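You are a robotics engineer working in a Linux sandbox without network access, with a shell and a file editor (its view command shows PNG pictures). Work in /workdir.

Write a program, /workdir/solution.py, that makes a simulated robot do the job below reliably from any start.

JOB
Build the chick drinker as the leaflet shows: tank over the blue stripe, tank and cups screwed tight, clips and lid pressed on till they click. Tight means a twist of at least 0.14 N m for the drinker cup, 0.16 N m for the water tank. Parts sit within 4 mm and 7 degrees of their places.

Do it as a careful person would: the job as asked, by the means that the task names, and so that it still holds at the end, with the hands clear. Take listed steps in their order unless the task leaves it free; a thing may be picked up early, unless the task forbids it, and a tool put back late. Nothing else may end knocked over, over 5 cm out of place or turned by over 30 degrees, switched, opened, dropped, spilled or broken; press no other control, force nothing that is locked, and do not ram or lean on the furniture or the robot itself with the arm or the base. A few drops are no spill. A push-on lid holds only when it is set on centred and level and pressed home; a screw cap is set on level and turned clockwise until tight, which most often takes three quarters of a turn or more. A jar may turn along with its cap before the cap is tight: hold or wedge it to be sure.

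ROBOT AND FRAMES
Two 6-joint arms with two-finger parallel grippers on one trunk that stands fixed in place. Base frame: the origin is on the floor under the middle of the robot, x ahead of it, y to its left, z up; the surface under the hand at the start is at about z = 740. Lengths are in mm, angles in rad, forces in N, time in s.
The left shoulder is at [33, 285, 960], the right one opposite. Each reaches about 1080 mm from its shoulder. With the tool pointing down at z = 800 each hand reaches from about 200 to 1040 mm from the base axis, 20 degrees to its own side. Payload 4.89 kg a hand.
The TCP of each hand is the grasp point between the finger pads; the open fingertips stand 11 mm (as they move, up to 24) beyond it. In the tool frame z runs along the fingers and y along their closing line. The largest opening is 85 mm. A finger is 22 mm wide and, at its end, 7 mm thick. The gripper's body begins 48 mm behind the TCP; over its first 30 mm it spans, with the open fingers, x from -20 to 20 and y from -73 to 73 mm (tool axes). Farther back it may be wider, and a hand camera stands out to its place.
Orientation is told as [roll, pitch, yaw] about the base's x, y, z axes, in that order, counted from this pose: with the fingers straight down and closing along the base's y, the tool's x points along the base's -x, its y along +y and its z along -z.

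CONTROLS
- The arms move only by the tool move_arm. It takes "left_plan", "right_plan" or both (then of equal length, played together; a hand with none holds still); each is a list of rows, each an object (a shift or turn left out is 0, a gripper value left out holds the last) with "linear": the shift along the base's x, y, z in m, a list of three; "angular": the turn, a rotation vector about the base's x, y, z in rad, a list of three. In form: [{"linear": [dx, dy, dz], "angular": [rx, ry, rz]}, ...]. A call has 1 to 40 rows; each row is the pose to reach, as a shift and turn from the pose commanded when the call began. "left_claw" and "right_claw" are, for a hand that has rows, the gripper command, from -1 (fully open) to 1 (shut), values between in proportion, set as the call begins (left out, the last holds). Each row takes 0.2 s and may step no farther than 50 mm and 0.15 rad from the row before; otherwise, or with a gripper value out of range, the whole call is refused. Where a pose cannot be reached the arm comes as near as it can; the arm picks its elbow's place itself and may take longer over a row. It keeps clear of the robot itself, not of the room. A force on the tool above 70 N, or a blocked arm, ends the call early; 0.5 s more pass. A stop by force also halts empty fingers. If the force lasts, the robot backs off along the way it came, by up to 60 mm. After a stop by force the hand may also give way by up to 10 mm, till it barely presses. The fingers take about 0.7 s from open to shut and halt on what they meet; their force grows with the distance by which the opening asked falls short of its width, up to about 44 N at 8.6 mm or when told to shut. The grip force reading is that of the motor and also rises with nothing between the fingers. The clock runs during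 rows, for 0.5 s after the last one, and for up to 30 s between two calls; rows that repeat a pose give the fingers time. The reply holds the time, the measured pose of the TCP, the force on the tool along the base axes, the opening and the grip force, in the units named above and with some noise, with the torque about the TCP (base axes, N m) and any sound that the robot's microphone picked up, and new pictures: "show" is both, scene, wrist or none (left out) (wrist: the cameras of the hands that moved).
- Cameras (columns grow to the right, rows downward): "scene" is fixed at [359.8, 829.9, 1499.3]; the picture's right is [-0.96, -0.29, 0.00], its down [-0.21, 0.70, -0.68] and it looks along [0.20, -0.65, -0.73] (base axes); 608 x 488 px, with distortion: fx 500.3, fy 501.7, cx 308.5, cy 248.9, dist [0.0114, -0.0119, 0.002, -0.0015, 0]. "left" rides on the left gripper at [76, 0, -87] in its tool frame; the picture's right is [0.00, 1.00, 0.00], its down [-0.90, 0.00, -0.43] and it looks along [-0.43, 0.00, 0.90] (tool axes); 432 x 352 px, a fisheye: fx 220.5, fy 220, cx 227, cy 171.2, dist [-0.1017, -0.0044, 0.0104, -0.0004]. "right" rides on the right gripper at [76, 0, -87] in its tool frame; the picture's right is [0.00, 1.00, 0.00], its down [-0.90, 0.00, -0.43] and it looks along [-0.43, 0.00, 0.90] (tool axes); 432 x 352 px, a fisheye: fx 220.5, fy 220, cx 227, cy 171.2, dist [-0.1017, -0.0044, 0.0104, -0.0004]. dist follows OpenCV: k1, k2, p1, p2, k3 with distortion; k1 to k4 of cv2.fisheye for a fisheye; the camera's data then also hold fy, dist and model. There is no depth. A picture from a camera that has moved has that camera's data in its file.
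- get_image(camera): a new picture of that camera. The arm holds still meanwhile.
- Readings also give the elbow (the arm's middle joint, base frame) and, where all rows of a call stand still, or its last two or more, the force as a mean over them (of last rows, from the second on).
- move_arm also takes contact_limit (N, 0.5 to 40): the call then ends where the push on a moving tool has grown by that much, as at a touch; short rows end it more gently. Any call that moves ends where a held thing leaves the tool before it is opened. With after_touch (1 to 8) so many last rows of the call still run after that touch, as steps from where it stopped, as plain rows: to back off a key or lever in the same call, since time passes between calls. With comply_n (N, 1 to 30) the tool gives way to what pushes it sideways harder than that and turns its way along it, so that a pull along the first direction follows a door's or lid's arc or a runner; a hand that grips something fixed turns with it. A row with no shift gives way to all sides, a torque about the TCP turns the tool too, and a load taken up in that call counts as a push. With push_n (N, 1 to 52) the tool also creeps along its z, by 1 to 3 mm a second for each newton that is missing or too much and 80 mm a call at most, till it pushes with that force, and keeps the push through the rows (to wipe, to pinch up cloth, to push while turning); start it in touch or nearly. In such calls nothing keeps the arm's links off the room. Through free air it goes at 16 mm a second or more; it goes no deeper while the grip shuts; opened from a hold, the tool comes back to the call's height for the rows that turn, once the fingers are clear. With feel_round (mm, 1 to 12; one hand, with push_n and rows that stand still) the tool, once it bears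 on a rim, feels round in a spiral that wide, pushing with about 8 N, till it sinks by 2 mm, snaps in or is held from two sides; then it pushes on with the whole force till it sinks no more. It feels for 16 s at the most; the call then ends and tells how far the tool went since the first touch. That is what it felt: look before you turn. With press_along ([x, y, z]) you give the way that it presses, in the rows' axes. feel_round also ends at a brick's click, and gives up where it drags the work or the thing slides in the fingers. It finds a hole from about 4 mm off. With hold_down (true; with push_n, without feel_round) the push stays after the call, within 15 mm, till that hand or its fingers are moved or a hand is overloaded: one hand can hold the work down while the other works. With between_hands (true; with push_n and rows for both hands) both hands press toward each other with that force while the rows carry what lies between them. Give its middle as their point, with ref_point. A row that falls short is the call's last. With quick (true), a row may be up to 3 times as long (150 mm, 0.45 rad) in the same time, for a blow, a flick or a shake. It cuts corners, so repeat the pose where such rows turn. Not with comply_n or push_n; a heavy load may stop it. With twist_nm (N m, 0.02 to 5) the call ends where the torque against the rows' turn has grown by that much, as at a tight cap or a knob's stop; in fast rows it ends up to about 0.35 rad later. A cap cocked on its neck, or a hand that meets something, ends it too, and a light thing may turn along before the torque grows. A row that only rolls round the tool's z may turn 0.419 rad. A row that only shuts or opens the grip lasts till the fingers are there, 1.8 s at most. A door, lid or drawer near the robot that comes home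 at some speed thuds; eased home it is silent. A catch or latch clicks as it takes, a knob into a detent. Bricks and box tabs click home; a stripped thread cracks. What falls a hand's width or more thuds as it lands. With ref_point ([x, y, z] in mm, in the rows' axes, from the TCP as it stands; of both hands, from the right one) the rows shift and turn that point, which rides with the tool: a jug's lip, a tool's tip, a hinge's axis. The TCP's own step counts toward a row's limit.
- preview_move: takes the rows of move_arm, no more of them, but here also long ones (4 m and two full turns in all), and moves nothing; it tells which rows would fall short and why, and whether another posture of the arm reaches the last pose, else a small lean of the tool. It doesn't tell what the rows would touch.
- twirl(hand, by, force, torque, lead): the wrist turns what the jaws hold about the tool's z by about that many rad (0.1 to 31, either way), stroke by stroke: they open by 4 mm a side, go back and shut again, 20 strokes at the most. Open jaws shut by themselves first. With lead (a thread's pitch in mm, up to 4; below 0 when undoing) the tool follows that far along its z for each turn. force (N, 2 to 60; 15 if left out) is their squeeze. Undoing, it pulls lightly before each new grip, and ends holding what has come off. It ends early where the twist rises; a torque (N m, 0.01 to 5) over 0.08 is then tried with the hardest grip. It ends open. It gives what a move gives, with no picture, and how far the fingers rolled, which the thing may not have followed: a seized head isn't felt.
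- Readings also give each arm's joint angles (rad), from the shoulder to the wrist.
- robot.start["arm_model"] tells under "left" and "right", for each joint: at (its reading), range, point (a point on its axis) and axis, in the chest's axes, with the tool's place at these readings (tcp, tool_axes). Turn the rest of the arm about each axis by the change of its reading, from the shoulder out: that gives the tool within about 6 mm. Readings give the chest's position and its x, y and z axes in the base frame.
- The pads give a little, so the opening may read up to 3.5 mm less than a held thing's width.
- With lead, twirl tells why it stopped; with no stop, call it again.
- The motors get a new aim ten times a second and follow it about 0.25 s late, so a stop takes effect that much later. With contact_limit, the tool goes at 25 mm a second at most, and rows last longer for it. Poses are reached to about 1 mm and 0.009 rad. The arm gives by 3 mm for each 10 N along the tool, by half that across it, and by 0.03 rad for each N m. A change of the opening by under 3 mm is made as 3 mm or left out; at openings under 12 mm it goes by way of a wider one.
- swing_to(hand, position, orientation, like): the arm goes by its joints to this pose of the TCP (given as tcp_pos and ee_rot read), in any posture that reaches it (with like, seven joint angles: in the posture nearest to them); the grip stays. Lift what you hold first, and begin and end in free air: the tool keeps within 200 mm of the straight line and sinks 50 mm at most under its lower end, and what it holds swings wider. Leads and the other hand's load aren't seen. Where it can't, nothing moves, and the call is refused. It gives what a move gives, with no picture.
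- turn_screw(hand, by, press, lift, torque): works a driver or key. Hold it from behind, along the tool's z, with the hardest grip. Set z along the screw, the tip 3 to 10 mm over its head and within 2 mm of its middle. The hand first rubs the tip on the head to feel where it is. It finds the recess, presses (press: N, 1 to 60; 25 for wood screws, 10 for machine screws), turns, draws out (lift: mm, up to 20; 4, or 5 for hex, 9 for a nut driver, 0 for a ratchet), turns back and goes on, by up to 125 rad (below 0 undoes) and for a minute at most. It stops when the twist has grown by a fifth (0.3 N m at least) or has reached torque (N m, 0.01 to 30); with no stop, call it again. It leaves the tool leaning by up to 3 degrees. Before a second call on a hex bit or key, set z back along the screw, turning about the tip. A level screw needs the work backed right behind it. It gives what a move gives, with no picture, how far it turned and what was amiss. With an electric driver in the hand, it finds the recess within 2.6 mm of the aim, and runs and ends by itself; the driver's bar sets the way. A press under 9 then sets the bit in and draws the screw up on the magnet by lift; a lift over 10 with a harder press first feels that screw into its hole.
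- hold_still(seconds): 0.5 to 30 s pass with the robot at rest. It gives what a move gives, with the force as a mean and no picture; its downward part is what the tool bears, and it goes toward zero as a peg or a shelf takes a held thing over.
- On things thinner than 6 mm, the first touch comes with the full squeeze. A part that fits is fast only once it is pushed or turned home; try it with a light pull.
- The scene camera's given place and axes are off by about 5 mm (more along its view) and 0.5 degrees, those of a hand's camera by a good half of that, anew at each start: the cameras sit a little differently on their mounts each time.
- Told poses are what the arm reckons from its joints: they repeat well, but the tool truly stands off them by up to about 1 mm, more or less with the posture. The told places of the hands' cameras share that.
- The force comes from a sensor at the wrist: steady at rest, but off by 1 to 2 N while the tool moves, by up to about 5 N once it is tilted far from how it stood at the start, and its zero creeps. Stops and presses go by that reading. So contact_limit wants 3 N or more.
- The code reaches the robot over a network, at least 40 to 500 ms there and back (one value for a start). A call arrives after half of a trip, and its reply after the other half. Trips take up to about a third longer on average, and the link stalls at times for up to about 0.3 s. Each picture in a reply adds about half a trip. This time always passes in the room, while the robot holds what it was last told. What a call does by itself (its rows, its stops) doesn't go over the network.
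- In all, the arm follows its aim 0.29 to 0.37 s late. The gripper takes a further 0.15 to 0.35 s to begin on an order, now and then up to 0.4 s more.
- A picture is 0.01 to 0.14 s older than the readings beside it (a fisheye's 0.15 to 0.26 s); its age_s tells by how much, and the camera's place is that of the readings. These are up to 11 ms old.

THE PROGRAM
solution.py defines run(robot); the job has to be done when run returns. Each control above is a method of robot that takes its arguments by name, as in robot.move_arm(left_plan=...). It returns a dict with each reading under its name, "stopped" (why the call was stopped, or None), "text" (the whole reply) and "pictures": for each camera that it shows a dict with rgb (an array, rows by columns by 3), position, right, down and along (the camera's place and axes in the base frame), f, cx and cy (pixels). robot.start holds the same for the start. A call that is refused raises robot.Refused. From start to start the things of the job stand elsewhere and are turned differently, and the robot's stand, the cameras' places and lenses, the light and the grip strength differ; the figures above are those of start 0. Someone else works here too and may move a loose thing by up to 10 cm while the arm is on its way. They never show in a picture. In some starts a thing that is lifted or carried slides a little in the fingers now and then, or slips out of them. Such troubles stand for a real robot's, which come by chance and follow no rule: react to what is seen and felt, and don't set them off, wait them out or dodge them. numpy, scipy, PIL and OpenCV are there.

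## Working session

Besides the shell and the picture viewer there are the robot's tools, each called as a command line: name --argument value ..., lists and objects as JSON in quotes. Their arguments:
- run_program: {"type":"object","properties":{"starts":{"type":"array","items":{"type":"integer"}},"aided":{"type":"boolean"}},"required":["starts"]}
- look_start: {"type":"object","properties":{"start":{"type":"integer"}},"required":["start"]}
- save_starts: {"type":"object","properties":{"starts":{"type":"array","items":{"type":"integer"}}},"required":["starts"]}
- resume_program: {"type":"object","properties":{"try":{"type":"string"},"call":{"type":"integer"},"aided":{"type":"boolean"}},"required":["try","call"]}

Start 0 reads:
clock: 0.0
left_tcp_pos: [607.1, 172.7, 1066.9]
left_ee_rot: [0.0, 0.001, -0.002]
left_wrist_force: [0.0, 0.0, 0.0]
left_wrist_torque: [0.0, 0.0, 0.0]
left_gripper_width: 85.3
left_grasp_force: 0.0
left_joint angles: [0.199, 0.236, 0.0, 1.501, 1.733, 1.571, 0.199]
left_elbow: [156.1, 394.0, 1372.9]
right_tcp_pos: [559.6, -249.3, 1000.2]
right_ee_rot: [0.0, 0.0, 0.0]
right_wrist_force: [0.0, 0.0, 0.0]
right_wrist_torque: [0.0, 0.0, 0.0]
right_gripper_width: 85.3
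right_grasp_force: 0.0
right_joint angles: [0.073, 0.105, 0.0, 1.831, 1.936, 1.571, 0.073]
right_elbow: [104.0, -410.0, 1383.0]
chest position: [-0.0, -0.0, 960.1]
chest axes: [[1.0, 0.0, 0.0], [0.0, 1.0, 0.0], [0.0, 0.0, 1.0]]
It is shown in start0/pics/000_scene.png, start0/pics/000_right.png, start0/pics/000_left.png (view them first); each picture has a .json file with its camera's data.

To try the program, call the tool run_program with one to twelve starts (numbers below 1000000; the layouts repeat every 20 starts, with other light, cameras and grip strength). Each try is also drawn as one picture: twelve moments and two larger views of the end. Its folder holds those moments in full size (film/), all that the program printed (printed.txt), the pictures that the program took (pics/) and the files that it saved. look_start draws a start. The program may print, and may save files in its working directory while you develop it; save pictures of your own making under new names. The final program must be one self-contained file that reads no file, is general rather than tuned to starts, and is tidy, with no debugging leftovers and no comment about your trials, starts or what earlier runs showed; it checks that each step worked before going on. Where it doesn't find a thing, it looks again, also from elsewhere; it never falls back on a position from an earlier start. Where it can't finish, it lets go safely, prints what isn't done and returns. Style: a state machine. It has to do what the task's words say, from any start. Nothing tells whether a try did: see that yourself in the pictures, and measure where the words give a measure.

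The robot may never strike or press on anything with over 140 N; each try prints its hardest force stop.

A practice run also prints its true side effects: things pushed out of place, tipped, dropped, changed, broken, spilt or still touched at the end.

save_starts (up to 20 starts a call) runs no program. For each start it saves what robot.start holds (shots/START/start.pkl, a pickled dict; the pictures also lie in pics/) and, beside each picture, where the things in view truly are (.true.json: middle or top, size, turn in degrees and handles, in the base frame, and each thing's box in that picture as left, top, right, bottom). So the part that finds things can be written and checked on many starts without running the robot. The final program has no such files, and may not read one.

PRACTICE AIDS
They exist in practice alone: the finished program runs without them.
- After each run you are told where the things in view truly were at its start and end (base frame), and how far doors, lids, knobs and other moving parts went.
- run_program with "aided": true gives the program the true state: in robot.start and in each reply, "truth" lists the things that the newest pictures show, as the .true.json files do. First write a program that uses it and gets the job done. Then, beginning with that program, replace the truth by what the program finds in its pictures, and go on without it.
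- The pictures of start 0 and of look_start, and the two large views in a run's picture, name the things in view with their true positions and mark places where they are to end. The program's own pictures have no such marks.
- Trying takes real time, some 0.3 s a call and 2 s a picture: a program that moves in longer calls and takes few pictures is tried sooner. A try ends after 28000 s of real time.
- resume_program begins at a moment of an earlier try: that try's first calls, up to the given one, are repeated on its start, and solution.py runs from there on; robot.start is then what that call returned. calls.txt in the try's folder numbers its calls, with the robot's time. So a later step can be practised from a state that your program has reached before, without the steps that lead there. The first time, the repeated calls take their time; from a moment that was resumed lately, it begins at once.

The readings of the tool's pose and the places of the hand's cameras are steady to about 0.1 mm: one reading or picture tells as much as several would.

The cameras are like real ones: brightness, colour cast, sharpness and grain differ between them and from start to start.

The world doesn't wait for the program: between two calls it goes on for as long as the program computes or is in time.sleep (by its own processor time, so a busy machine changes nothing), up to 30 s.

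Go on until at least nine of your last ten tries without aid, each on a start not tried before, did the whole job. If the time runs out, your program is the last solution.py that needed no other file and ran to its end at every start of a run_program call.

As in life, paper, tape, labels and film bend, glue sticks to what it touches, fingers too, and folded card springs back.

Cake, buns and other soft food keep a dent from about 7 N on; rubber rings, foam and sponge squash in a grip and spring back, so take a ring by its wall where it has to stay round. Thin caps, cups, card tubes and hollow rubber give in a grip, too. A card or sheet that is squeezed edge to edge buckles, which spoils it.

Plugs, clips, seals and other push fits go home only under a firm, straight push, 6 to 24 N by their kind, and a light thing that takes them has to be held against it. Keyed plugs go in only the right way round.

```bash
cd /workdir; ls -laR . | head -50; cat start0/pics/*.json; nproc; free -g; python3 -c "import cv2, scipy, numpy; print(cv2.__version__, scipy.__version__, numpy.__version__)"
```

```text
.:
total 16
drwxr-xr-x  4 agent agent 4096 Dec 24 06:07 .
drwxr-xr-x 22 root  root  4096 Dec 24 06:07 ..
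drwxr-xr-x  2 agent agent 4096 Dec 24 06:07 pics
drwxr-xr-x  3 agent agent 4096 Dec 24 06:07 start0

./pics:
total 8
drwxr-xr-x 2 agent agent 4096 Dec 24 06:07 .
drwxr-xr-x 4 agent agent 4096 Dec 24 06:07 ..

./start0:
total 12
drwxr-xr-x 3 agent agent 4096 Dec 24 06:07 .
drwxr-xr-x 4 agent agent 4096 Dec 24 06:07 ..
drwxr-xr-x 2 agent agent 4096 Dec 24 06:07 pics

./start0/pics:
total 868
drwxr-xr-x 2 agent agent   4096 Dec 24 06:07 .
drwxr-xr-x 3 agent agent   4096 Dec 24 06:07 ..
-rw-r--r-- 1 agent agent    272 Jan  1  1970 000_left.json
-rw-r--r-- 1 agent agent 251329 Jan  1  1970 000_left.png
-rw-r--r-- 1 agent agent    274 Jan  1  1970 000_right.json
-rw-r--r-- 1 agent agent 231430 Jan  1  1970 000_right.png
-rw-r--r-- 1 agent agent    274 Jan  1  1970 000_scene.json
-rw-r--r-- 1 agent agent 380507 Jan  1  1970 000_scene.png
{"position": [530.0, 172.2, 1153.1], "right": [0.0018, 1.0, -0.0002], "down": [0.9041, -0.0016, 0.4274], "along": [0.4274, -0.001, -0.9041], "f": 220.5, "cx": 227.0, "cy": 171.2, "fy": 220.0, "dist": [-0.1017, -0.0044, 0.0104, -0.0004], "model": "fisheye", "age_s": 0.164}{"position": [482.2, -249.2, 1087.1], "right": [0.0016, 1.0, -0.0009], "down": [0.9035, -0.0011, 0.4286], "along": [0.4286, -0.0014, -0.9035], "f": 220.5, "cx": 227.0, "cy": 171.2, "fy": 220.0, "dist": [-0.1017, -0.0044, 0.0104, -0.0004], "model": "fisheye", "age_s": 0.211}{"position": [359.8, 829.9, 1499.3], "right": [-0.9567, -0.2912, 0.0], "down": [-0.2129, 0.6993, -0.6824], "along": [0.1987, -0.6528, -0.731], "f": 500.3, "cx": 308.5, "cy": 248.9, "fy": 501.7, "dist": [0.0114, -0.0119, 0.002, -0.0015, 0], "model": "radial", "age_s": 0.043}2
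               total        used        free      shared  buff/cache   available
Mem:               3           0           3           0           0           3
Swap:              0           0           0
4.12.0 1.16.1 2.3.5
```

View /workdir/start0/pics/000_scene.png

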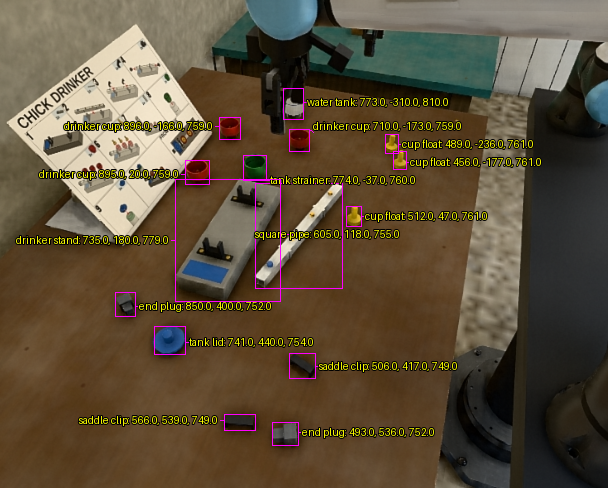

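View /workdir/start0/pics/000_right.png

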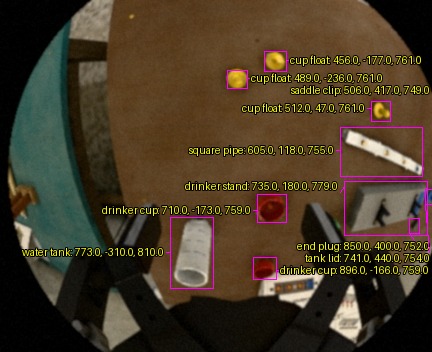

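View /workdir/start0/pics/000_left.png

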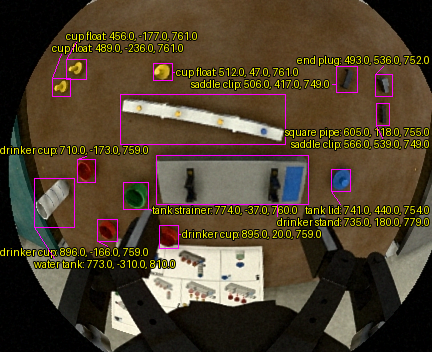

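save_starts --starts '[0,1,2,3,4,5,6,7,8,9,10,11,12,13,14,15,16,17,18,19]'

```text
shots/0: start.pkl, pics/000_scene.true.json, pics/000_right.true.json, pics/000_left.true.json
shots/1: start.pkl, pics/000_scene.true.json, pics/000_right.true.json, pics/000_left.true.json
shots/2: start.pkl, pics/000_scene.true.json, pics/000_right.true.json, pics/000_left.true.json
shots/3: start.pkl, pics/000_scene.true.json, pics/000_right.true.json, pics/000_left.true.json
shots/4: start.pkl, pics/000_scene.true.json, pics/000_right.true.json, pics/000_left.true.json
shots/5: start.pkl, pics/000_scene.true.json, pics/000_right.true.json, pics/000_left.true.json
shots/6: start.pkl, pics/000_scene.true.json, pics/000_right.true.json, pics/000_left.true.json
shots/7: start.pkl, pics/000_scene.true.json, pics/000_right.true.json, pics/000_left.true.json
shots/8: start.pkl, pics/000_scene.true.json, pics/000_right.true.json, pics/000_left.true.json
shots/9: start.pkl, pics/000_scene.true.json, pics/000_right.true.json, pics/000_left.true.json
shots/10: start.pkl, pics/000_scene.true.json, pics/000_right.true.json, pics/000_left.true.json
shots/11: start.pkl, pics/000_scene.true.json, pics/000_right.true.json, pics/000_left.true.json
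shots/12: start.pkl, pics/000_scene.true.json, pics/000_right.true.json, pics/000_left.true.json
shots/13: start.pkl, pics/000_scene.true.json, pics/000_right.true.json, pics/000_left.true.json
shots/14: start.pkl, pics/000_scene.true.json, pics/000_right.true.json, pics/000_left.true.json
shots/15: start.pkl, pics/000_scene.true.json, pics/000_right.true.json, pics/000_left.true.json
shots/16: start.pkl, pics/000_scene.true.json, pics/000_right.true.json, pics/000_left.true.json
shots/17: start.pkl, pics/000_scene.true.json, pics/000_right.true.json, pics/000_left.true.json
shots/18: start.pkl, pics/000_scene.true.json, pics/000_right.true.json, pics/000_left.true.json
shots/19: start.pkl, pics/000_scene.true.json, pics/000_right.true.json, pics/000_left.true.json
```

look_start --start 1

```text
clock: 0.0
left_tcp_pos: [564.9, 211.1, 1039.4]
left_ee_rot: [0.0, -0.002, 0.0]
left_wrist_force: [0.0, 0.0, 0.0]
left_wrist_torque: [0.0, 0.0, 0.0]
left_gripper_width: 85.1
left_grasp_force: 0.0
left_joint angles: [0.145, 0.12, 0.0, 1.71, 1.831, 1.571, 0.145]
left_elbow: [109.2, 406.0, 1381.8]
right_tcp_pos: [596.3, -251.7, 1034.6]
right_ee_rot: [0.0, 0.0, 0.0]
right_wrist_force: [0.0, 0.0, 0.0]
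right_wrist_torque: [0.0, 0.0, 0.0]
right_gripper_width: 85.1
right_grasp_force: 0.1
right_joint angles: [0.063, 0.161, 0.0, 1.677, 1.838, 1.571, 0.063]
right_elbow: [127.1, -409.0, 1379.8]
chest position: [0.1, -0.2, 959.9]
chest axes: [[1.0, 0.0, 0.0], [0.0, 1.0, 0.0], [0.0, 0.0, 1.0]]
pictures: runs/002_start1/pics/000_scene.png, runs/002_start1/pics/000_right.png, runs/002_start1/pics/000_left.png
```

```bash
cd /workdir; ls -R shots/0 runs; cat shots/0/pics/000_scene.true.json; python3 -c "
import pickle
d=pickle.load(open('shots/0/start.pkl','rb'))
for k,v in d.items():
    if k!='pictures': print(k, ':', v)
print({k:(list(v.keys())) for k,v in d['pictures'].items()})
"
```

```text
runs:
002_start1

runs/002_start1:
pics

runs/002_start1/pics:
000_left.json
000_left.png
000_right.json
000_right.png
000_scene.json
000_scene.png

shots/0:
pics
start.pkl

shots/0/pics:
000_left.json
000_left.png
000_left.true.json
000_right.json
000_right.png
000_right.true.json
000_scene.json
000_scene.png
000_scene.true.json
{"time_s": 0.0, "things": [{"name": "square pipe", "centre": [605.0, 118.0, 755.0], "size": [320.0, 28.0, 30.0], "yaw": -102.0, "tilt": 0, "foot_top_z": [740.0, 770.0], "box": [255, 183, 342, 288]}, {"name": "end plug", "centre": [493.0, 536.0, 752.0], "size": [36.0, 24.0, 24.0], "yaw": -156.0, "tilt": 0, "foot_top_z": [740.0, 764.0], "box": [272, 422, 298, 445]}, {"name": "end plug", "centre": [850.0, 400.0, 752.0], "size": [36.0, 24.0, 24.0], "yaw": -40.0, "tilt": 0, "foot_top_z": [740.0, 764.0], "box": [115, 292, 135, 316]}, {"name": "cup float", "centre": [489.0, -236.0, 761.0], "size": [30.0, 30.0, 42.0], "yaw": -19.0, "tilt": 0, "foot_top_z": [740.0, 782.0], "box": [385, 134, 398, 153]}, {"name": "cup float", "centre": [456.0, -177.0, 761.0], "size": [30.0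, 30.0, 42.0], "yaw": 147.0, "tilt": 0, "foot_top_z": [740.0, 782.0], "box": [393, 151, 406, 169]}, {"name": "cup float", "centre": [512.0, 47.0, 761.0], "size": [30.0, 30.0, 42.0], "yaw": 167.0, "tilt": 0, "foot_top_z": [740.0, 782.0], "box": [346, 206, 361, 226]}, {"name": "tank strainer", "centre": [774.0, -37.0, 760.0], "size": [54.0, 54.0, 40.0], "yaw": -86.0, "tilt": 0, "foot_top_z": [740.0, 780.0], "box": [243, 155, 266, 180]}, {"name": "saddle clip", "centre": [566.0, 539.0, 749.0], "size": [14.0, 45.0, 19.0], "yaw": -77.0, "tilt": 0, "foot_top_z": [740.0, 759.0], "box": [224, 414, 255, 430]}, {"name": "saddle clip", "centre": [506.0, 417.0, 749.0], "size": [14.0, 45.0, 19.0], "yaw": 71.0, "tilt": 0, "foot_top_z": [740.0, 759.0], "box": [289, 353, 315, 378]}, {"name": "drinker cup", "centre": [895.0, 20.0, 759.0], "size": [50.0, 50.0, 38.0], "yaw": -5.0, "tilt": 0, "foot_top_z": [740.0, 778.0], "box": [185, 160, 209, 184]}, {"name": "drinker cup", "centre": [896.0, -166.0, 759.0], "size": [50.0, 50.0, 38.0], "yaw": 116.0, "tilt": 0, "foot_top_z": [740.0, 778.0], "box": [219, 117, 240, 139]}, {"name": "drinker cup", "centre": [710.0, -173.0, 759.0], "size": [50.0, 50.0, 38.0], "yaw": 72.0, "tilt": 0, "foot_top_z": [740.0, 778.0], "box": [289, 129, 309, 151]}, {"name": "water tank", "centre": [773.0, -310.0, 810.0], "size": [54.0, 54.0, 140.0], "yaw": 59.0, "tilt": 0, "foot_top_z": [740.0, 880.0], "box": [283, 88, 303, 119]}, {"name": "tank lid", "centre": [741.0, 440.0, 754.0], "size": [54.0, 54.0, 28.0], "yaw": 132.0, "tilt": 0, "foot_top_z": [740.0, 768.0], "box": [154, 326, 185, 354]}, {"name": "drinker stand", "centre": [735.0, 180.0, 779.0], "size": [300.0, 100.0, 78.0], "yaw": -90.0, "tilt": 0, "foot_top_z": [740.0, 818.0], "box": [175, 179, 280, 301]}]}stopped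 : None
text : clock: 0.0
left_tcp_pos: [607.1, 172.7, 1066.9]
left_ee_rot: [0.0, 0.001, -0.002]
left_wrist_force: [0.0, 0.0, 0.0]
left_wrist_torque: [0.0, 0.0, 0.0]
left_gripper_width: 85.3
left_grasp_force: 0.0
left_joint angles: [0.199, 0.236, 0.0, 1.501, 1.733, 1.571, 0.199]
left_elbow: [156.1, 394.0, 1372.9]
right_tcp_pos: [559.6, -249.3, 1000.2]
right_ee_rot: [0.0, 0.0, 0.0]
right_wrist_force: [0.0, 0.0, 0.0]
right_wrist_torque: [0.0, 0.0, 0.0]
right_gripper_width: 85.3
right_grasp_force: 0.0
right_joint angles: [0.073, 0.105, 0.0, 1.831, 1.936, 1.571, 0.073]
right_elbow: [104.0, -410.0, 1383.0]
chest position: [-0.0, -0.0, 960.1]
chest axes: [[1.0, 0.0, 0.0], [0.0, 1.0, 0.0], [0.0, 0.0, 1.0]]
clock : 0.0
left_tcp_pos : [607.1, 172.7, 1066.9]
left_ee_rot : [0.0, 0.001, -0.002]
left_wrist_force : [0.0, 0.0, 0.0]
left_wrist_torque : [0.0, 0.0, 0.0]
left_gripper_width : 85.3
left_grasp_force : 0.0
left_joint angles : [0.199, 0.236, 0.0, 1.501, 1.733, 1.571, 0.199]
left_elbow : [156.1, 394.0, 1372.9]
right_tcp_pos : [559.6, -249.3, 1000.2]
right_ee_rot : [0.0, 0.0, 0.0]
right_wrist_force : [0.0, 0.0, 0.0]
right_wrist_torque : [0.0, 0.0, 0.0]
right_gripper_width : 85.3
right_grasp_force : 0.0
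right_joint angles : [0.073, 0.105, 0.0, 1.831, 1.936, 1.571, 0.073]
right_elbow : [104.0, -410.0, 1383.0]
chest position : [-0.0, -0.0, 960.1]
chest axes : [[1.0, 0.0, 0.0], [0.0, 1.0, 0.0], [0.0, 0.0, 1.0]]
arm_model : {'left': {'at': [0.19914, 0.2351, 0.0, 1.50011, 1.73311, 1.5708, 0.19809], 'range': [[-2.96706, 2.96706], [-1.65806, 1.95477], [0.0, 0.0], [0.03491, 2.86234], [-1.15192, 4.76475], [-2.96706, 2.96706], [-3.05433, 3.05433]], 'point': [[60.0, 420.0, 0.0], [32.7, 284.7, 0.0], [32.7, 284.7, 0.0], [155.6, 393.6, 413.3], [534.7, 317.1, 349.1], [509.6, 192.6, 349.1], [607.4, 172.8, 248.9]], 'axis': [[0.0, 0.0, -1.0], [0.1978, 0.9802, 0.0], [0.0, 0.0, 0.0], [0.1978, 0.9802, 0.0], [-0.1978, -0.9802, 0.0], [0.9802, -0.1978, -0.0021], [0.002, -0.0004, 1.0]], 'slides': [False, False, False, False, False, False, False], 'tcp': [607.1, 172.9, 106.9], 'tool_axes': [[-1.0, 0.0009, 0.002], [0.0009, 1.0, 0.0004], [-0.002, 0.0004, -1.0]]}, 'right': {'at': [0.07261, 0.10524, 0.0, 1.83155, 1.93609, 1.57115, 0.07313], 'range': [[-2.96706, 2.96706], [-1.65806, 1.95477], [0.0, 0.0], [0.03491, 2.86234], [-1.15192, 4.76475], [-2.96706, 2.96706], [-3.05433, 3.05433]], 'point': [[60.0, -420.0, 0.0], [50.0, -282.4, 0.0], [50.0, -282.4, 0.0], [104.0, -409.8, 422.6], [469.1, -383.2, 282.4], [459.9, -256.5, 282.4], [559.6, -249.3, 182.3]], 'axis': [[0.0, 0.0, 1.0], [-0.0726, 0.9974, 0.0], [0.0, 0.0, 0.0], [-0.0726, 0.9974, 0.0], [0.0726, -0.9974, 0.0], [-0.9974, -0.0726, 0.0006], [-0.0006, -0.0004, -1.0]], 'slides': [False, False, False, False, False, False, False], 'tcp': [559.5, -249.4, 40.3], 'tool_axes': [[-1.0, 0.0004, 0.0006], [0.0004, 1.0, -0.0004], [-0.0006, -0.0004, -1.0]]}}
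{'scene': ['position', 'right', 'down', 'along', 'f', 'cx', 'cy', 'fy', 'dist', 'model', 'age_s', 'rgb'], 'right': ['position', 'right', 'down', 'along', 'f', 'cx', 'cy', 'fy', 'dist', 'model', 'age_s', 'rgb'], 'left': ['position', 'right', 'down', 'along', 'f', 'cx', 'cy', 'fy', 'dist', 'model', 'age_s', 'rgb']}
```

View /workdir/runs/002_start1/pics/000_scene.png

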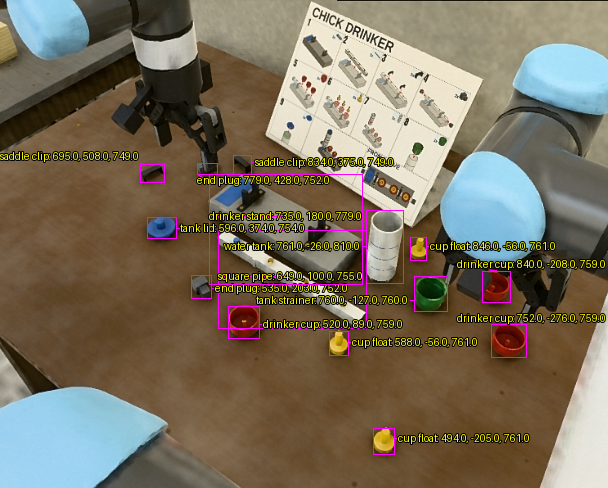

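```bash
cd /workdir; mkdir -p tmp; cat > tmp/survey.py <<'E'
import pickle, json, numpy as np, cv2
ims=[]
for s in range(20):
    d=pickle.load(open(f'shots/{s}/start.pkl','rb'))
    p=d['pictures']
    print(s, 'scene',p['scene']['position'],p['scene']['rgb'].shape,p['scene']['f'],p['scene']['model'],'| hand',p['left']['rgb'].shape,p['left']['f'],p['left']['model'], 'L',d['left_tcp_pos'],'R',d['right_tcp_pos'], d['chest position'])
    T={}
    for c in ['scene','left','right']:
        for t in json.load(open(f'shots/{s}/pics/000_{c}.true.json'))['things']:
            T[(t['name'],tuple(t['centre']))]=t
    print('   ',len(T),'; '.join(f"{k[0].split()[-1]} {int(k[1][0])},{int(k[1][1])},{int(k[1][2])} y{int(t['yaw'])}" for k,t in sorted(T.items())))
    ims.append(cv2.resize(p['scene']['rgb'],(608,488))[:,:,::-1])
for i in range(0,20,6):
    g=ims[i:i+6]
    while len(g)<6: g.append(np.zeros_like(ims[0]))
    cv2.imwrite(f'tmp/m{i}.png',np.vstack([np.hstack(g[:3]),np.hstack(g[3:])]))
E
python3 tmp/survey.py
```

```text
0 scene [ 359.8  829.9 1499.3] (488, 608, 3) 500.3 radial | hand (352, 432, 3) 220.5 fisheye L [607.1, 172.7, 1066.9] R [559.6, -249.3, 1000.2] [-0.0, -0.0, 960.1]
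    15 float 456,-177,761 y147; float 489,-236,761 y-19; float 512,47,761 y167; cup 710,-173,759 y72; cup 895,20,759 y-5; cup 896,-166,759 y116; stand 735,180,779 y-90; plug 493,536,752 y-156; plug 850,400,752 y-40; clip 506,417,749 y71; clip 566,539,749 y-77; pipe 605,118,755 y-102; lid 741,440,754 y132; strainer 774,-37,760 y-86; tank 773,-310,810 y59
1 scene [ 120.9 -346.2 1595.1] (488, 608, 3) 593.5 radial | hand (352, 432, 3) 220.5 fisheye L [564.9, 211.1, 1039.4] R [596.3, -251.7, 1034.6] [0.1, -0.2, 959.9]
    15 float 494,-205,761 y80; float 588,-56,761 y94; float 846,-56,761 y37; cup 520,89,759 y-37; cup 752,-276,759 y145; cup 840,-208,759 y88; stand 735,180,779 y-90; plug 535,203,752 y71; plug 779,428,752 y-23; clip 695,508,749 y-103; clip 834,375,749 y-12; pipe 649,100,755 y-89; lid 596,374,754 y-142; strainer 760,-127,760 y107; tank 761,-26,810 y46
2 scene [ 347.2  776.3 1641.3] (488, 608, 3) 532.8 radial | hand (352, 432, 3) 220.5 fisheye L [517.7, 214.4, 1043.1] R [515.7, -220.9, 1098.7] [-0.0, 0.0, 960.1]
    15 float 567,-7,761 y86; float 813,34,761 y8; float 887,-235,761 y-104; cup 560,198,759 y-24; cup 684,-74,759 y166; cup 787,-88,759 y-24; stand 685,130,779 y-90; plug 504,489,752 y-143; plug 652,430,752 y21; clip 785,183,749 y-119; clip 830,317,749 y110; pipe 375,31,755 y-122; lid 594,538,754 y-165; strainer 702,-338,760 y-5; tank 550,77,810 y-90
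3 scene [ 113.8 1182.2 1613.7] (488, 608, 3) 656.4 radial | hand (352, 432, 3) 220.5 fisheye L [662.5, 417.7, 1086.8] R [538.9, -153.2, 1051.8] [-0.0, 0.1, 960.0]
    15 float 703,-102,761 y175; float 885,19,761 y137; float 901,-180,761 y172; cup 677,-34,759 y-141; cup 739,-277,759 y-178; cup 771,-155,759 y-141; stand 735,230,779 y-90; plug 491,459,752 y96; plug 635,540,752 y-120; clip 542,296,749 y94; clip 698,643,749 y-9; pipe 628,328,755 y-97; lid 754,492,754 y170; strainer 582,75,760 y-58; tank 787,-72,810 y103
4 scene [ 479.1 -531.7 1675.6] (488, 608, 3) 550.4 radial | hand (352, 432, 3) 220.5 fisheye L [718.7, 362.9, 1006.1] R [540.7, -147.1, 1013.4] [0.1, 0.0, 960.1]
    15 float 614,14,761 y-129; float 719,93,761 y68; float 866,-23,761 y-78; cup 722,5,759 y101; cup 746,-269,759 y-154; cup 953,-287,759 y52; stand 835,230,779 y-90; plug 603,505,752 y122; plug 898,472,752 y-60; clip 747,142,749 y102; clip 977,352,749 y-95; pipe 557,224,755 y-174; lid 705,387,754 y-28; strainer 942,153,760 y10; tank 905,-153,810 y52
5 scene [ 106.   719.2 1507.1] (488, 608, 3) 571.9 radial | hand (352, 432, 3) 220.5 fisheye L [527.7, 186.8, 1090.4] R [562.9, -286.1, 993.0] [0.1, 0.1, 960.1]
    15 float 585,-109,761 y-55; float 666,-213,761 y36; float 670,24,761 y-73; cup 490,-239,759 y133; cup 590,192,759 y86; cup 979,-105,759 y-15; stand 685,230,779 y-90; plug 469,385,752 y-147; plug 537,297,752 y81; clip 580,470,749 y-24; clip 591,385,749 y-44; pipe 445,59,755 y107; lid 715,523,754 y159; strainer 812,-95,760 y24; tank 703,-53,810 y158
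6 scene [ 380.7  889.5 1425.7] (488, 608, 3) 530.3 radial | hand (352, 432, 3) 220.5 fisheye L [579.8, 414.7, 1062.3] R [544.9, -131.5, 1004.1] [-0.0, -0.1, 960.0]
    15 float 533,-85,761 y-122; float 536,160,761 y-179; float 725,-193,761 y-55; cup 612,-223,759 y-3; cup 718,-77,759 y161; cup 797,216,759 y28; stand 685,280,779 y-90; plug 516,458,752 y19; plug 688,470,752 y150; clip 568,546,749 y127; clip 770,296,749 y26; pipe 442,389,755 y-90; lid 844,439,754 y-131; strainer 710,34,760 y37; tank 606,79,810 y-16
7 scene [ 293.7 -441.  1637. ] (488, 608, 3) 545.8 radial | hand (352, 432, 3) 220.5 fisheye L [540.2, 148.7, 1045.2] R [610.6, -421.8, 1007.3] [-0.2, 0.0, 960.1]
    15 float 589,69,761 y-67; float 627,-396,761 y76; float 855,-400,761 y-169; cup 639,-216,759 y108; cup 876,-267,759 y146; cup 891,-161,759 y-116; stand 835,80,779 y-90; plug 690,381,752 y119; plug 966,192,752 y137; clip 781,363,749 y161; clip 961,62,749 y-28; pipe 704,64,755 y-86; lid 868,348,754 y116; strainer 790,-195,760 y157; tank 1027,-277,810 y-143
8 scene [ 458.6 -280.6 1749.7] (488, 608, 3) 524.7 radial | hand (352, 432, 3) 220.5 fisheye L [644.0, 116.4, 1002.8] R [523.4, -370.7, 1079.6] [0.0, -0.0, 959.9]
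    16 float 445,-266,761 y-6; float 703,-226,761 y35; float 816,-268,761 y30; cup 604,-246,759 y27; cup 676,-133,759 y173; cup 840,-197,759 y-51; stand 735,80,779 y-90; plug 490,343,752 y6; plug 880,326,752 y-141; leaflet 1005,-70,873 y-91; clip 653,421,749 y-158; clip 889,250,749 y87; pipe 536,145,755 y-68; lid 717,338,754 y-2; strainer 688,-326,760 y-159; tank 833,-87,810 y-172
9 scene [ 445.4 -134.4 1936.9] (488, 608, 3) 460.1 radial | hand (352, 432, 3) 220.5 fisheye L [596.3, 295.3, 1022.5] R [378.9, -627.1, 1021.5] [0.0, -0.1, 960.0]
    15 float 670,125,761 y-112; float 785,-164,761 y-89; float 816,-221,761 y77; cup 715,-388,759 y23; cup 963,99,759 y-73; cup 978,-316,759 y-179; stand 835,80,779 y-90; plug 592,170,752 y-37; plug 605,339,752 y-27; clip 723,212,749 y-145; clip 925,172,749 y74; pipe 601,21,755 y16; lid 984,304,754 y144; strainer 833,-300,760 y-102; tank 698,-188,810 y-110
10 scene [ 226.4 -282.9 1682.4] (488, 608, 3) 585.2 radial | hand (352, 432, 3) 220.5 fisheye L [579.2, 326.6, 1005.8] R [693.8, -248.8, 1001.7] [0.1, 0.0, 960.1]
    15 float 822,-97,761 y94; float 829,158,761 y-28; float 893,11,761 y114; cup 493,-70,759 y-163; cup 522,49,759 y78; cup 758,-98,759 y77; stand 735,180,779 y-90; plug 584,451,752 y-126; plug 816,387,752 y-91; clip 630,526,749 y-25; clip 688,423,749 y-166; pipe 500,198,755 y-155; lid 713,589,754 y-177; strainer 733,-225,760 y-141; tank 633,-280,810 y169
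11 scene [ 376.4 -104.2 1873.2] (488, 608, 3) 474.7 radial | hand (352, 432, 3) 220.5 fisheye L [652.0, 205.0, 1072.2] R [524.2, -197.4, 1035.8] [-0.1, 0.0, 959.9]
    16 float 463,-46,761 y-3; float 492,33,761 y-156; float 753,-47,761 y96; cup 553,-208,759 y48; cup 730,-116,759 y149; cup 821,-221,759 y-84; stand 735,180,779 y-90; plug 690,559,752 y64; plug 751,536,752 y-84; leaflet 993,201,873 y-95; clip 570,207,749 y-16; clip 681,416,749 y-130; pipe 482,370,755 y-86; lid 767,383,754 y144; strainer 717,-355,760 y100; tank 610,5,810 y-34
12 scene [ 589.3  269.4 1853.9] (488, 608, 3) 563.6 radial | hand (352, 432, 3) 220.5 fisheye L [605.8, 242.4, 1081.8] R [624.1, -249.0, 1073.9] [0.1, -0.1, 959.9]
    15 float 642,-47,761 y-58; float 720,-93,761 y-136; float 749,77,761 y83; cup 868,-130,759 y-11; cup 882,-50,759 y168; cup 982,189,759 y95; stand 835,230,779 y-90; plug 876,603,752 y147; plug 956,302,752 y-155; clip 641,425,749 y-41; clip 824,495,749 y174; pipe 727,279,755 y-92; lid 1103,424,754 y-89; strainer 749,3,760 y142; tank 657,-263,810 y27
13 scene [ 584.9 -454.9 1610.2] (488, 608, 3) 564.6 radial | hand (352, 432, 3) 220.5 fisheye L [655.6, 297.2, 1072.4] R [543.7, -133.9, 1074.1] [-0.0, 0.1, 960.0]
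    15 float 511,-115,761 y-6; float 549,39,761 y-102; float 884,140,761 y166; cup 555,133,759 y-97; cup 877,24,759 y-150; cup 903,-95,759 y-25; stand 785,230,779 y-90; plug 514,483,752 y-118; plug 807,606,752 y173; clip 717,492,749 y172; clip 805,418,749 y-56; pipe 669,272,755 y94; lid 902,312,754 y-39; strainer 741,-28,760 y19; tank 992,-163,810 y42
14 scene [ 302.9 -284.9 1714.6] (488, 608, 3) 486.7 radial | hand (352, 432, 3) 220.5 fisheye L [589.7, 372.9, 1016.8] R [644.4, -213.2, 1036.9] [0.0, -0.3, 959.9]
    15 float 628,-194,761 y88; float 675,-255,761 y-36; float 784,-177,761 y-9; cup 686,237,759 y8; cup 868,-119,759 y-3; cup 948,180,759 y72; stand 835,230,779 y-90; plug 962,251,752 y160; plug 972,537,752 y53; clip 887,522,749 y-122; clip 930,377,749 y47; pipe 600,259,755 y97; lid 574,484,754 y5; strainer 708,124,760 y-173; tank 774,-41,810 y81
15 scene [ 569.3 -550.2 1712.1] (488, 608, 3) 483.0 radial | hand (352, 432, 3) 220.5 fisheye L [556.1, 282.4, 1033.5] R [608.2, -290.7, 1074.0] [0.1, -0.1, 960.1]
    15 float 596,-47,761 y-107; float 661,-320,761 y-24; float 915,-288,761 y-163; cup 660,-248,759 y65; cup 701,-402,759 y0; cup 746,-183,759 y60; stand 785,80,779 y-90; plug 757,468,752 y114; plug 917,303,752 y102; clip 763,284,749 y-160; clip 903,453,749 y8; pipe 586,277,755 y117; lid 823,298,754 y98; strainer 892,-109,760 y-30; tank 880,144,810 y2
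16 scene [ 291.5 -164.4 1841.9] (488, 608, 3) 480.4 radial | hand (352, 432, 3) 220.5 fisheye L [527.1, 190.7, 1053.9] R [621.6, -340.5, 1022.0] [-0.2, -0.1, 960.0]
    15 float 495,-278,761 y-175; float 671,-97,761 y-31; float 700,-167,761 y158; cup 548,-219,759 y89; cup 641,-401,759 y23; cup 727,-236,759 y168; stand 685,130,779 y-90; plug 452,333,752 y171; plug 615,360,752 y128; clip 400,204,749 y-171; clip 516,379,749 y-31; pipe 570,158,755 y-94; lid 739,466,754 y-153; strainer 479,-37,760 y116; tank 794,-30,810 y31
17 scene [ 148.8  834.9 1413.3] (488, 608, 3) 491.2 radial | hand (352, 432, 3) 220.5 fisheye L [579.6, 306.5, 1038.8] R [652.2, -208.1, 1050.1] [0.1, 0.0, 960.0]
    15 float 606,-153,761 y171; float 734,-173,761 y58; float 921,-51,761 y77; cup 483,-44,759 y151; cup 653,131,759 y156; cup 834,65,759 y158; stand 785,280,779 y-90; plug 690,457,752 y35; plug 891,239,752 y-164; clip 709,545,749 y178; clip 830,534,749 y39; pipe 542,301,755 y-166; lid 911,521,754 y90; strainer 792,-99,760 y-123; tank 890,-152,810 y59
18 scene [ 551.8  806.2 1528.2] (488, 608, 3) 583.3 radial | hand (352, 432, 3) 220.5 fisheye L [611.3, 236.9, 996.3] R [643.4, -176.7, 1058.9] [-0.0, -0.1, 960.0]
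    15 float 589,-98,761 y-44; float 696,-129,761 y4; float 757,-48,761 y-109; cup 660,33,759 y54; cup 860,-244,759 y86; cup 878,-149,759 y93; stand 885,230,779 y-90; plug 742,401,752 y-153; plug 991,480,752 y-118; clip 674,390,749 y21; clip 797,287,749 y57; pipe 740,172,755 y-92; lid 876,506,754 y-93; strainer 952,-8,760 y-100; tank 853,20,810 y68
19 scene [ 403.7  912.4 1566.7] (488, 608, 3) 469.5 radial | hand (352, 432, 3) 220.5 fisheye L [536.5, 287.1, 1099.5] R [571.7, -170.1, 1024.5] [-0.0, -0.1, 960.1]
    15 float 443,39,761 y-83; float 581,-105,761 y-25; float 762,-210,761 y-17; cup 667,-102,759 y84; cup 745,-1,759 y12; cup 865,-233,759 y-35; stand 735,230,779 y-90; plug 506,616,752 y-34; plug 708,542,752 y-154; clip 555,561,749 y120; clip 706,441,749 y-86; pipe 590,271,755 y110; lid 635,523,754 y86; strainer 812,-113,760 y175; tank 848,120,810 y-85
```

View /workdir/tmp/m0.png

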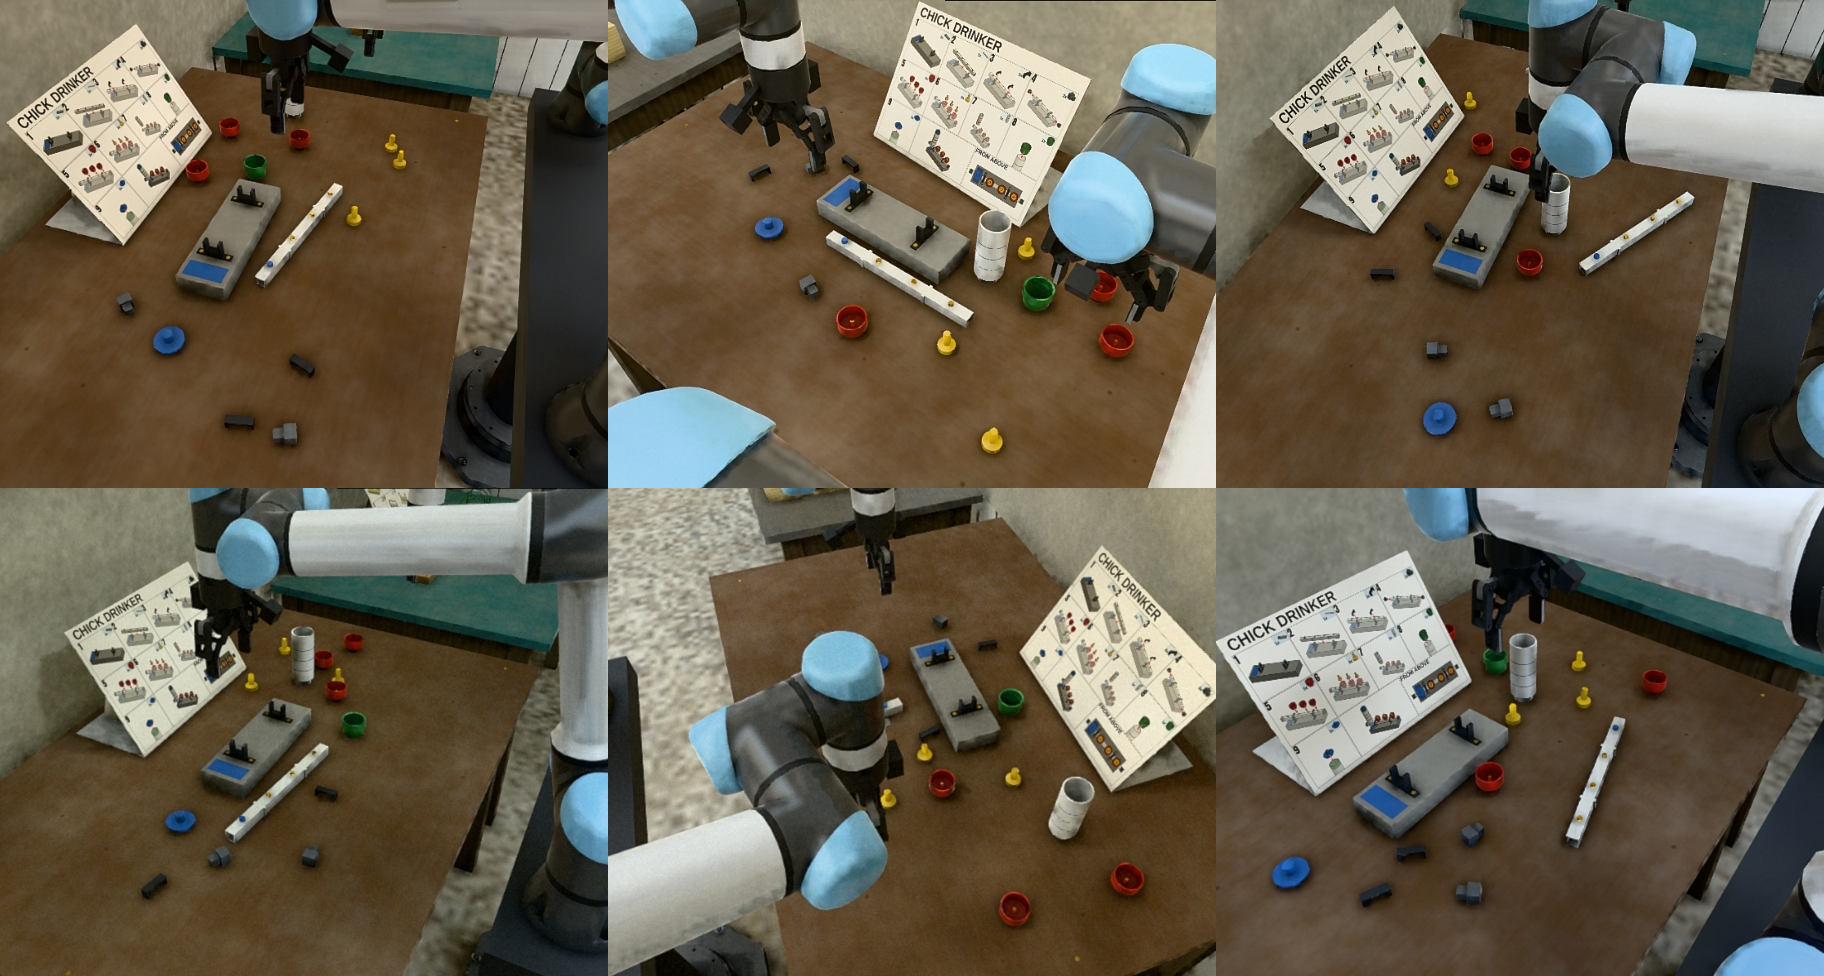

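```bash
cd /workdir; cat > tmp/lib0.py <<'E'
import numpy as np, cv2, pickle
from scipy.spatial.transform import Rotation as Rot
R0=np.diag([-1.,1.,-1.])
def rot(r=0,p=0,y=0): return Rot.from_euler('xyz',[r,p,y]).as_matrix()@R0
CAM=np.array([76.,0,-87])
class Arm:
    def __init__(s,robot,side,st):
        s.r=robot; s.side=side; s.st=st
    @property
    def p(s): return np.array(s.st['last'][s.side+'_tcp_pos'],float)
    @property
    def R(s): return rot(*s.st['last'][s.side+'_ee_rot'])
    def rows(s,p,R,step=45,astep=0.14,hold=0):
        d=np.asarray(p,float)-s.p; w=Rot.from_matrix(R@s.R.T).as_rotvec()
        n=max(1,int(np.ceil(max(np.linalg.norm(d)/step,np.linalg.norm(w)/astep))))
        rows=[{'linear':(d*k/n/1000).tolist(),'angular':(w*k/n).tolist()} for k in range(1,n+1)]
        return rows+[rows[-1]]*hold
    def go(s,p,R=None,claw=None,step=45,astep=0.14,hold=0,**kw):
        R=s.R if R is None else R
        kw[s.side+'_plan']=s.rows(p,R,step,astep,hold)
        if claw is not None: kw[s.side+'_claw']=claw
        r=s.r.move_arm(**kw); s.st['last']=r
        return r
    def pic(s,name=None):
        r=s.r.get_image(camera=s.side)
        p=r['pictures'][s.side]
        if name: pickle.dump((p,r.get('truth'),r[s.side+'_tcp_pos'] if s.side+'_tcp_pos' in r else None),open(name+'.pkl','wb'))
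        return p
E
cat tmp/lib0.py > solution.py; cat >> solution.py <<'E'
def run(robot):
    st={'last':robot.start}
    L=Arm(robot,'left',st); Rr=Arm(robot,'right',st)
    print(robot.start.get('truth'))
    r=L.go([700,170,1050],rot(0,-0.5,0)); print(r['text'])
    L.pic('leaf0')
    r=robot.get_image(camera='left'); print(r.keys()); print(r['text']); print(r.get('truth'))
    r=L.go([800,170,1000],rot(0,-0.6,0)); print(r['text'])
    L.pic('leaf1')
E
```

```text
(no output)
```

run_program --starts '[0]' --aided true

```text
start 0: the program ran to its end; ended at 3 s after 5 calls; force stops 0; side effects: none; picture: runs/003_start0/film.png
truly, at the start (base frame, mm): square pipe middle [605.0, 118.0, 755.0], turned -102.0 degrees; end plug middle [493.0, 536.0, 752.0], turned -156.0 degrees; end plug middle [850.0, 400.0, 752.0], turned -40.0 degrees; cup float middle [489.0, -236.0, 761.0], turned -19.0 degrees; cup float middle [456.0, -177.0, 761.0], turned 147.0 degrees; cup float middle [512.0, 47.0, 761.0], turned 167.0 degrees; tank strainer middle [774.0, -37.0, 760.0], turned -86.0 degrees; saddle clip middle [566.0, 539.0, 749.0], turned -77.0 degrees; saddle clip middle [506.0, 417.0, 749.0], turned 71.0 degrees; drinker cup middle [895.0, 20.0, 759.0], turned -5.0 degrees; drinker cup middle [896.0, -166.0, 759.0], turned 116.0 degrees; drinker cup middle [710.0, -173.0, 759.0], turned 72.0 degrees; water tank middle [773.0, -310.0, 810.0], turned 59.0 degrees; tank lid middle [741.0, 440.0, 754.0], turned 132.0 degrees; drinker stand middle [735.0, 180.0, 779.0], turned -90.0 degrees
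truly, at the end (base frame, mm): square pipe middle [605.0, 118.0, 755.0], turned -102.0 degrees; end plug middle [493.0, 536.0, 752.0], turned -156.0 degrees; end plug middle [850.0, 400.0, 752.0], turned -40.0 degrees; cup float middle [489.0, -236.0, 761.0], turned -19.0 degrees; cup float middle [456.0, -177.0, 761.0], turned 147.0 degrees; cup float middle [512.0, 47.0, 761.0], turned 167.0 degrees; tank strainer middle [774.0, -37.0, 760.0], turned -86.0 degrees; saddle clip middle [566.0, 539.0, 749.0], turned -77.0 degrees; saddle clip middle [506.0, 417.0, 749.0], turned 71.0 degrees; drinker cup middle [895.0, 20.0, 759.0], turned -5.0 degrees; drinker cup middle [896.0, -166.0, 759.0], turned 116.0 degrees; drinker cup middle [710.0, -173.0, 759.0], turned 72.0 degrees; water tank middle [773.0, -310.0, 810.0], turned 59.0 degrees; tank lid middle [741.0, 440.0, 754.0], turned 132.0 degrees; drinker stand middle [735.0, 180.0, 779.0], turned -90.0 degrees; leaflet middle [1042.0, 53.0, 873.0], turned -90.0 degrees
'foot_top_z': [740.0, 782.0]}, {'name': 'cup float', 'centre': [456.0, -177.0, 761.0], 'size': [30.0, 30.0, 42.0], 'yaw': 147.0, 'tilt': 0, 'foot_top_z': [740.0, 782.0]}, {'name': 'cup float', 'centre': [512.0, 47.0, 761.0], 'size': [30.0, 30.0, 42.0], 'yaw': 167.0, 'tilt': 0, 'foot_top_z': [740.0, 782.0]}, {'name': 'tank strainer', 'centre': [774.0, -37.0, 760.0], 'size': [54.0, 54.0, 40.0], 'yaw': -86.0, 'tilt': 0, 'foot_top_z': [740.0, 780.0]}, {'name': 'saddle clip', 'centre': [566.0, 539.0, 749.0], 'size': [14.0, 45.0, 19.0], 'yaw': -77.0, 'tilt': 0, 'foot_top_z': [740.0, 759.0]}, {'name': 'saddle clip', 'centre': [506.0, 417.0, 749.0], 'size': [14.0, 45.0, 19.0], 'yaw': 71.0, 'tilt': 0, 'foot_top_z': [740.0, 759.0]}, {'name': 'drinker cup',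 'centre': [895.0, 20.0, 759.0], 'size': [50.0, 50.0, 38.0], 'yaw': -5.0, 'tilt': 0, 'foot_top_z': [740.0, 778.0]}, {'name': 'drinker cup', 'centre': [896.0, -166.0, 759.0], 'size': [50.0, 50.0, 38.0], 'yaw': 116.0, 'tilt': 0, 'foot_top_z': [740.0, 778.0]}, {'name': 'drinker cup', 'centre': [710.0, -173.0, 759.0], 'size': [50.0, 50.0, 38.0], 'yaw': 72.0, 'tilt': 0, 'foot_top_z': [740.0, 778.0]}, {'name': 'water tank', 'centre': [773.0, -310.0, 810.0], 'size': [54.0, 54.0, 140.0], 'yaw': 59.0, 'tilt': 0, 'foot_top_z': [740.0, 880.0]}, {'name': 'tank lid', 'centre': [741.0, 440.0, 754.0], 'size': [54.0, 54.0, 28.0], 'yaw': 132.0, 'tilt': 0, 'foot_top_z': [740.0, 768.0]}, {'name': 'drinker stand', 'centre': [735.0, 180.0, 779.0], 'size': [300.0, 100.0, 78.0], 'yaw': -90.0, 'tilt': 0, 'foot_top_z': [740.0, 818.0]}, {'name': 'leaflet', 'centre': [1042.0, 53.0, 873.0], 'size': [420.0, 193.0, 265.0], 'yaw': -90.0, 'tilt': 0, 'foot_top_z': [740.0, 1005.0]}]
clock: 3.2
left_tcp_pos: [799.8, 169.4, 1000.4]
left_ee_rot: [0.007, -0.597, -0.002]
left_wrist_force: [-1.9, 0.5, 0.8]
left_wrist_torque: [-0.09, -0.16, -0.02]
left_gripper_width: 85.3
left_grasp_force: 0.0
left_joint angles: [0.188, 0.52, 0.0, 1.539, 2.646, 1.681, 0.155]
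left_elbow: [266.0, 373.9, 1329.2]
right_tcp_pos: [559.6, -249.4, 1000.2]
right_ee_rot: [0.0, 0.0, 0.0]
right_wrist_force: [-0.2, -0.8, -0.6]
right_wrist_torque: [0.11, -0.03, 0.0]
right_gripper_width: 85.3
right_grasp_force: 0.0
right_joint angles: [0.073, 0.105, 0.0, 1.831, 1.937, 1.571, 0.073]
right_elbow: [104.0, -410.0, 1383.0]
left joints allow a turn about the tool's z of: [3.142, -2.793]
chest position: [-0.0, -0.1, 960.1]
chest axes: [[1.0, 0.0, 0.0], [0.0, 1.0, 0.0001], [0.0, -0.0001, 1.0]]
```

```bash
cd /workdir; ls -R runs/003_start0; cat runs/003_start0/calls.txt; cut -c1-300 runs/003_start0/printed.txt | head -60
```

```text
runs/003_start0:
calls.txt
film
film.png
leaf0.pkl
leaf1.pkl
pics
printed.txt
solution.py

runs/003_start0/film:
00_0s.png
01_0s.png
02_0s.png
03_0s.png
04_0s.png
05_0s.png
06_3s.png
07_3s.png
08_3s.png
09_3s.png
10_3s.png
11_3s.png

runs/003_start0/pics:
000_left.json
000_left.png
000_right.json
000_right.png
000_scene.json
000_scene.png
002_left.json
002_left.png
003_left.json
003_left.png
005_left.json
005_left.png
1 1.5 s move_arm
2 1.6 s get_image
3 1.8 s get_image
4 3.2 s move_arm
5 3.3 s get_image
[{'name': 'square pipe', 'centre': [605.0, 118.0, 755.0], 'size': [320.0, 28.0, 30.0], 'yaw': -102.0, 'tilt': 0, 'foot_top_z': [740.0, 770.0]}, {'name': 'end plug', 'centre': [493.0, 536.0, 752.0], 'size': [36.0, 24.0, 24.0], 'yaw': -156.0, 'tilt': 0, 'foot_top_z': [740.0, 764.0]}, {'name': 'end plu
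clock: 1.5
left_tcp_pos: [699.9, 170.3, 1049.9]
left_ee_rot: [-0.003, -0.499, 0.002]
left_wrist_force: [-2.0, 0.9, 0.1]
left_wrist_torque: [-0.12, -0.25, -0.05]
left_gripper_width: 85.3
left_grasp_force: 0.0
left_joint angles: [0.211, 0.276, 0.0, 1.696, 2.463, 1.669, 0.187]
left_elbow: [172.0, 389.0, 1368.8]
right_tcp_pos: [559.6, -249.2, 1000.2]
right_ee_rot: [0.0, 0.0, 0.0]
right_wrist_force: [-0.2, 0.0, 0.4]
right_wrist_torque: [0.0, -0.03, 0.0]
right_gripper_width: 85.3
right_grasp_force: 0.0
right_joint angles: [0.073, 0.105, 0.0, 1.831, 1.936, 1.571, 0.073]
right_elbow: [104.0, -410.0, 1383.0]
left joints allow a turn about the tool's z of: [3.142, -2.793]
chest position: [-0.0, -0.0, 960.1]
chest axes: [[1.0, 0.0, 0.0], [0.0, 1.0, 0.0], [0.0, 0.0, 1.0]]
dict_keys(['stopped', 'text', 'taken', 'truth', 'pictures'])
taken
[{'name': 'square pipe', 'centre': [605.0, 118.0, 755.0], 'size': [320.0, 28.0, 30.0], 'yaw': -102.0, 'tilt': 0, 'foot_top_z': [740.0, 770.0]}, {'name': 'end plug', 'centre': [493.0, 536.0, 752.0], 'size': [36.0, 24.0, 24.0], 'yaw': -156.0, 'tilt': 0, 'foot_top_z': [740.0, 764.0]}, {'name': 'end plu
clock: 3.2
left_tcp_pos: [799.8, 169.4, 1000.4]
left_ee_rot: [0.007, -0.597, -0.002]
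left_wrist_force: [-1.9, 0.5, 0.8]
left_wrist_torque: [-0.09, -0.16, -0.02]
left_gripper_width: 85.3
left_grasp_force: 0.0
left_joint angles: [0.188, 0.52, 0.0, 1.539, 2.646, 1.681, 0.155]
left_elbow: [266.0, 373.9, 1329.2]
right_tcp_pos: [559.6, -249.4, 1000.2]
right_ee_rot: [0.0, 0.0, 0.0]
right_wrist_force: [-0.2, -0.8, -0.6]
right_wrist_torque: [0.11, -0.03, 0.0]
right_gripper_width: 85.3
right_grasp_force: 0.0
right_joint angles: [0.073, 0.105, 0.0, 1.831, 1.937, 1.571, 0.073]
right_elbow: [104.0, -410.0, 1383.0]
left joints allow a turn about the tool's z of: [3.142, -2.793]
chest position: [-0.0, -0.1, 960.1]
chest axes: [[1.0, 0.0, 0.0], [0.0, 1.0, 0.0001], [0.0, -0.0001, 1.0]]
```

View /workdir/runs/003_start0/pics/005_left.png

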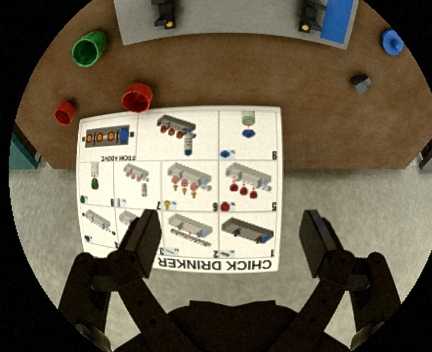

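```bash
cd /workdir; cat tmp/lib0.py > solution.py; cat >> solution.py <<'E'
def run(robot):
    st={'last':robot.start}
    L=Arm(robot,'left',st); Rr=Arm(robot,'right',st)
    Rr.go([500,-450,1050])
    R=rot(0,-0.66,0)
    along=R@np.array([-0.43,0,0.90])
    L.go([750,170,1020],R)
    k=0
    for v,ys in ((215,(210,105,0,-105)),(130,(-105,0,105,210)),(55,(210,105,0,-105))):
        for y in ys:
            P=np.array([945+v*0.454,y,740+v*0.891])
            c=P-along*160
            r=L.go(c-R@CAM,R,hold=1,contact_limit=None) if False else L.go(c-R@CAM,R,hold=1)
            print(r['stopped'],r['left_tcp_pos'],r['left_wrist_force'])
            L.pic('leaf%d'%k); k+=1
E
```

```text
(no output)
```

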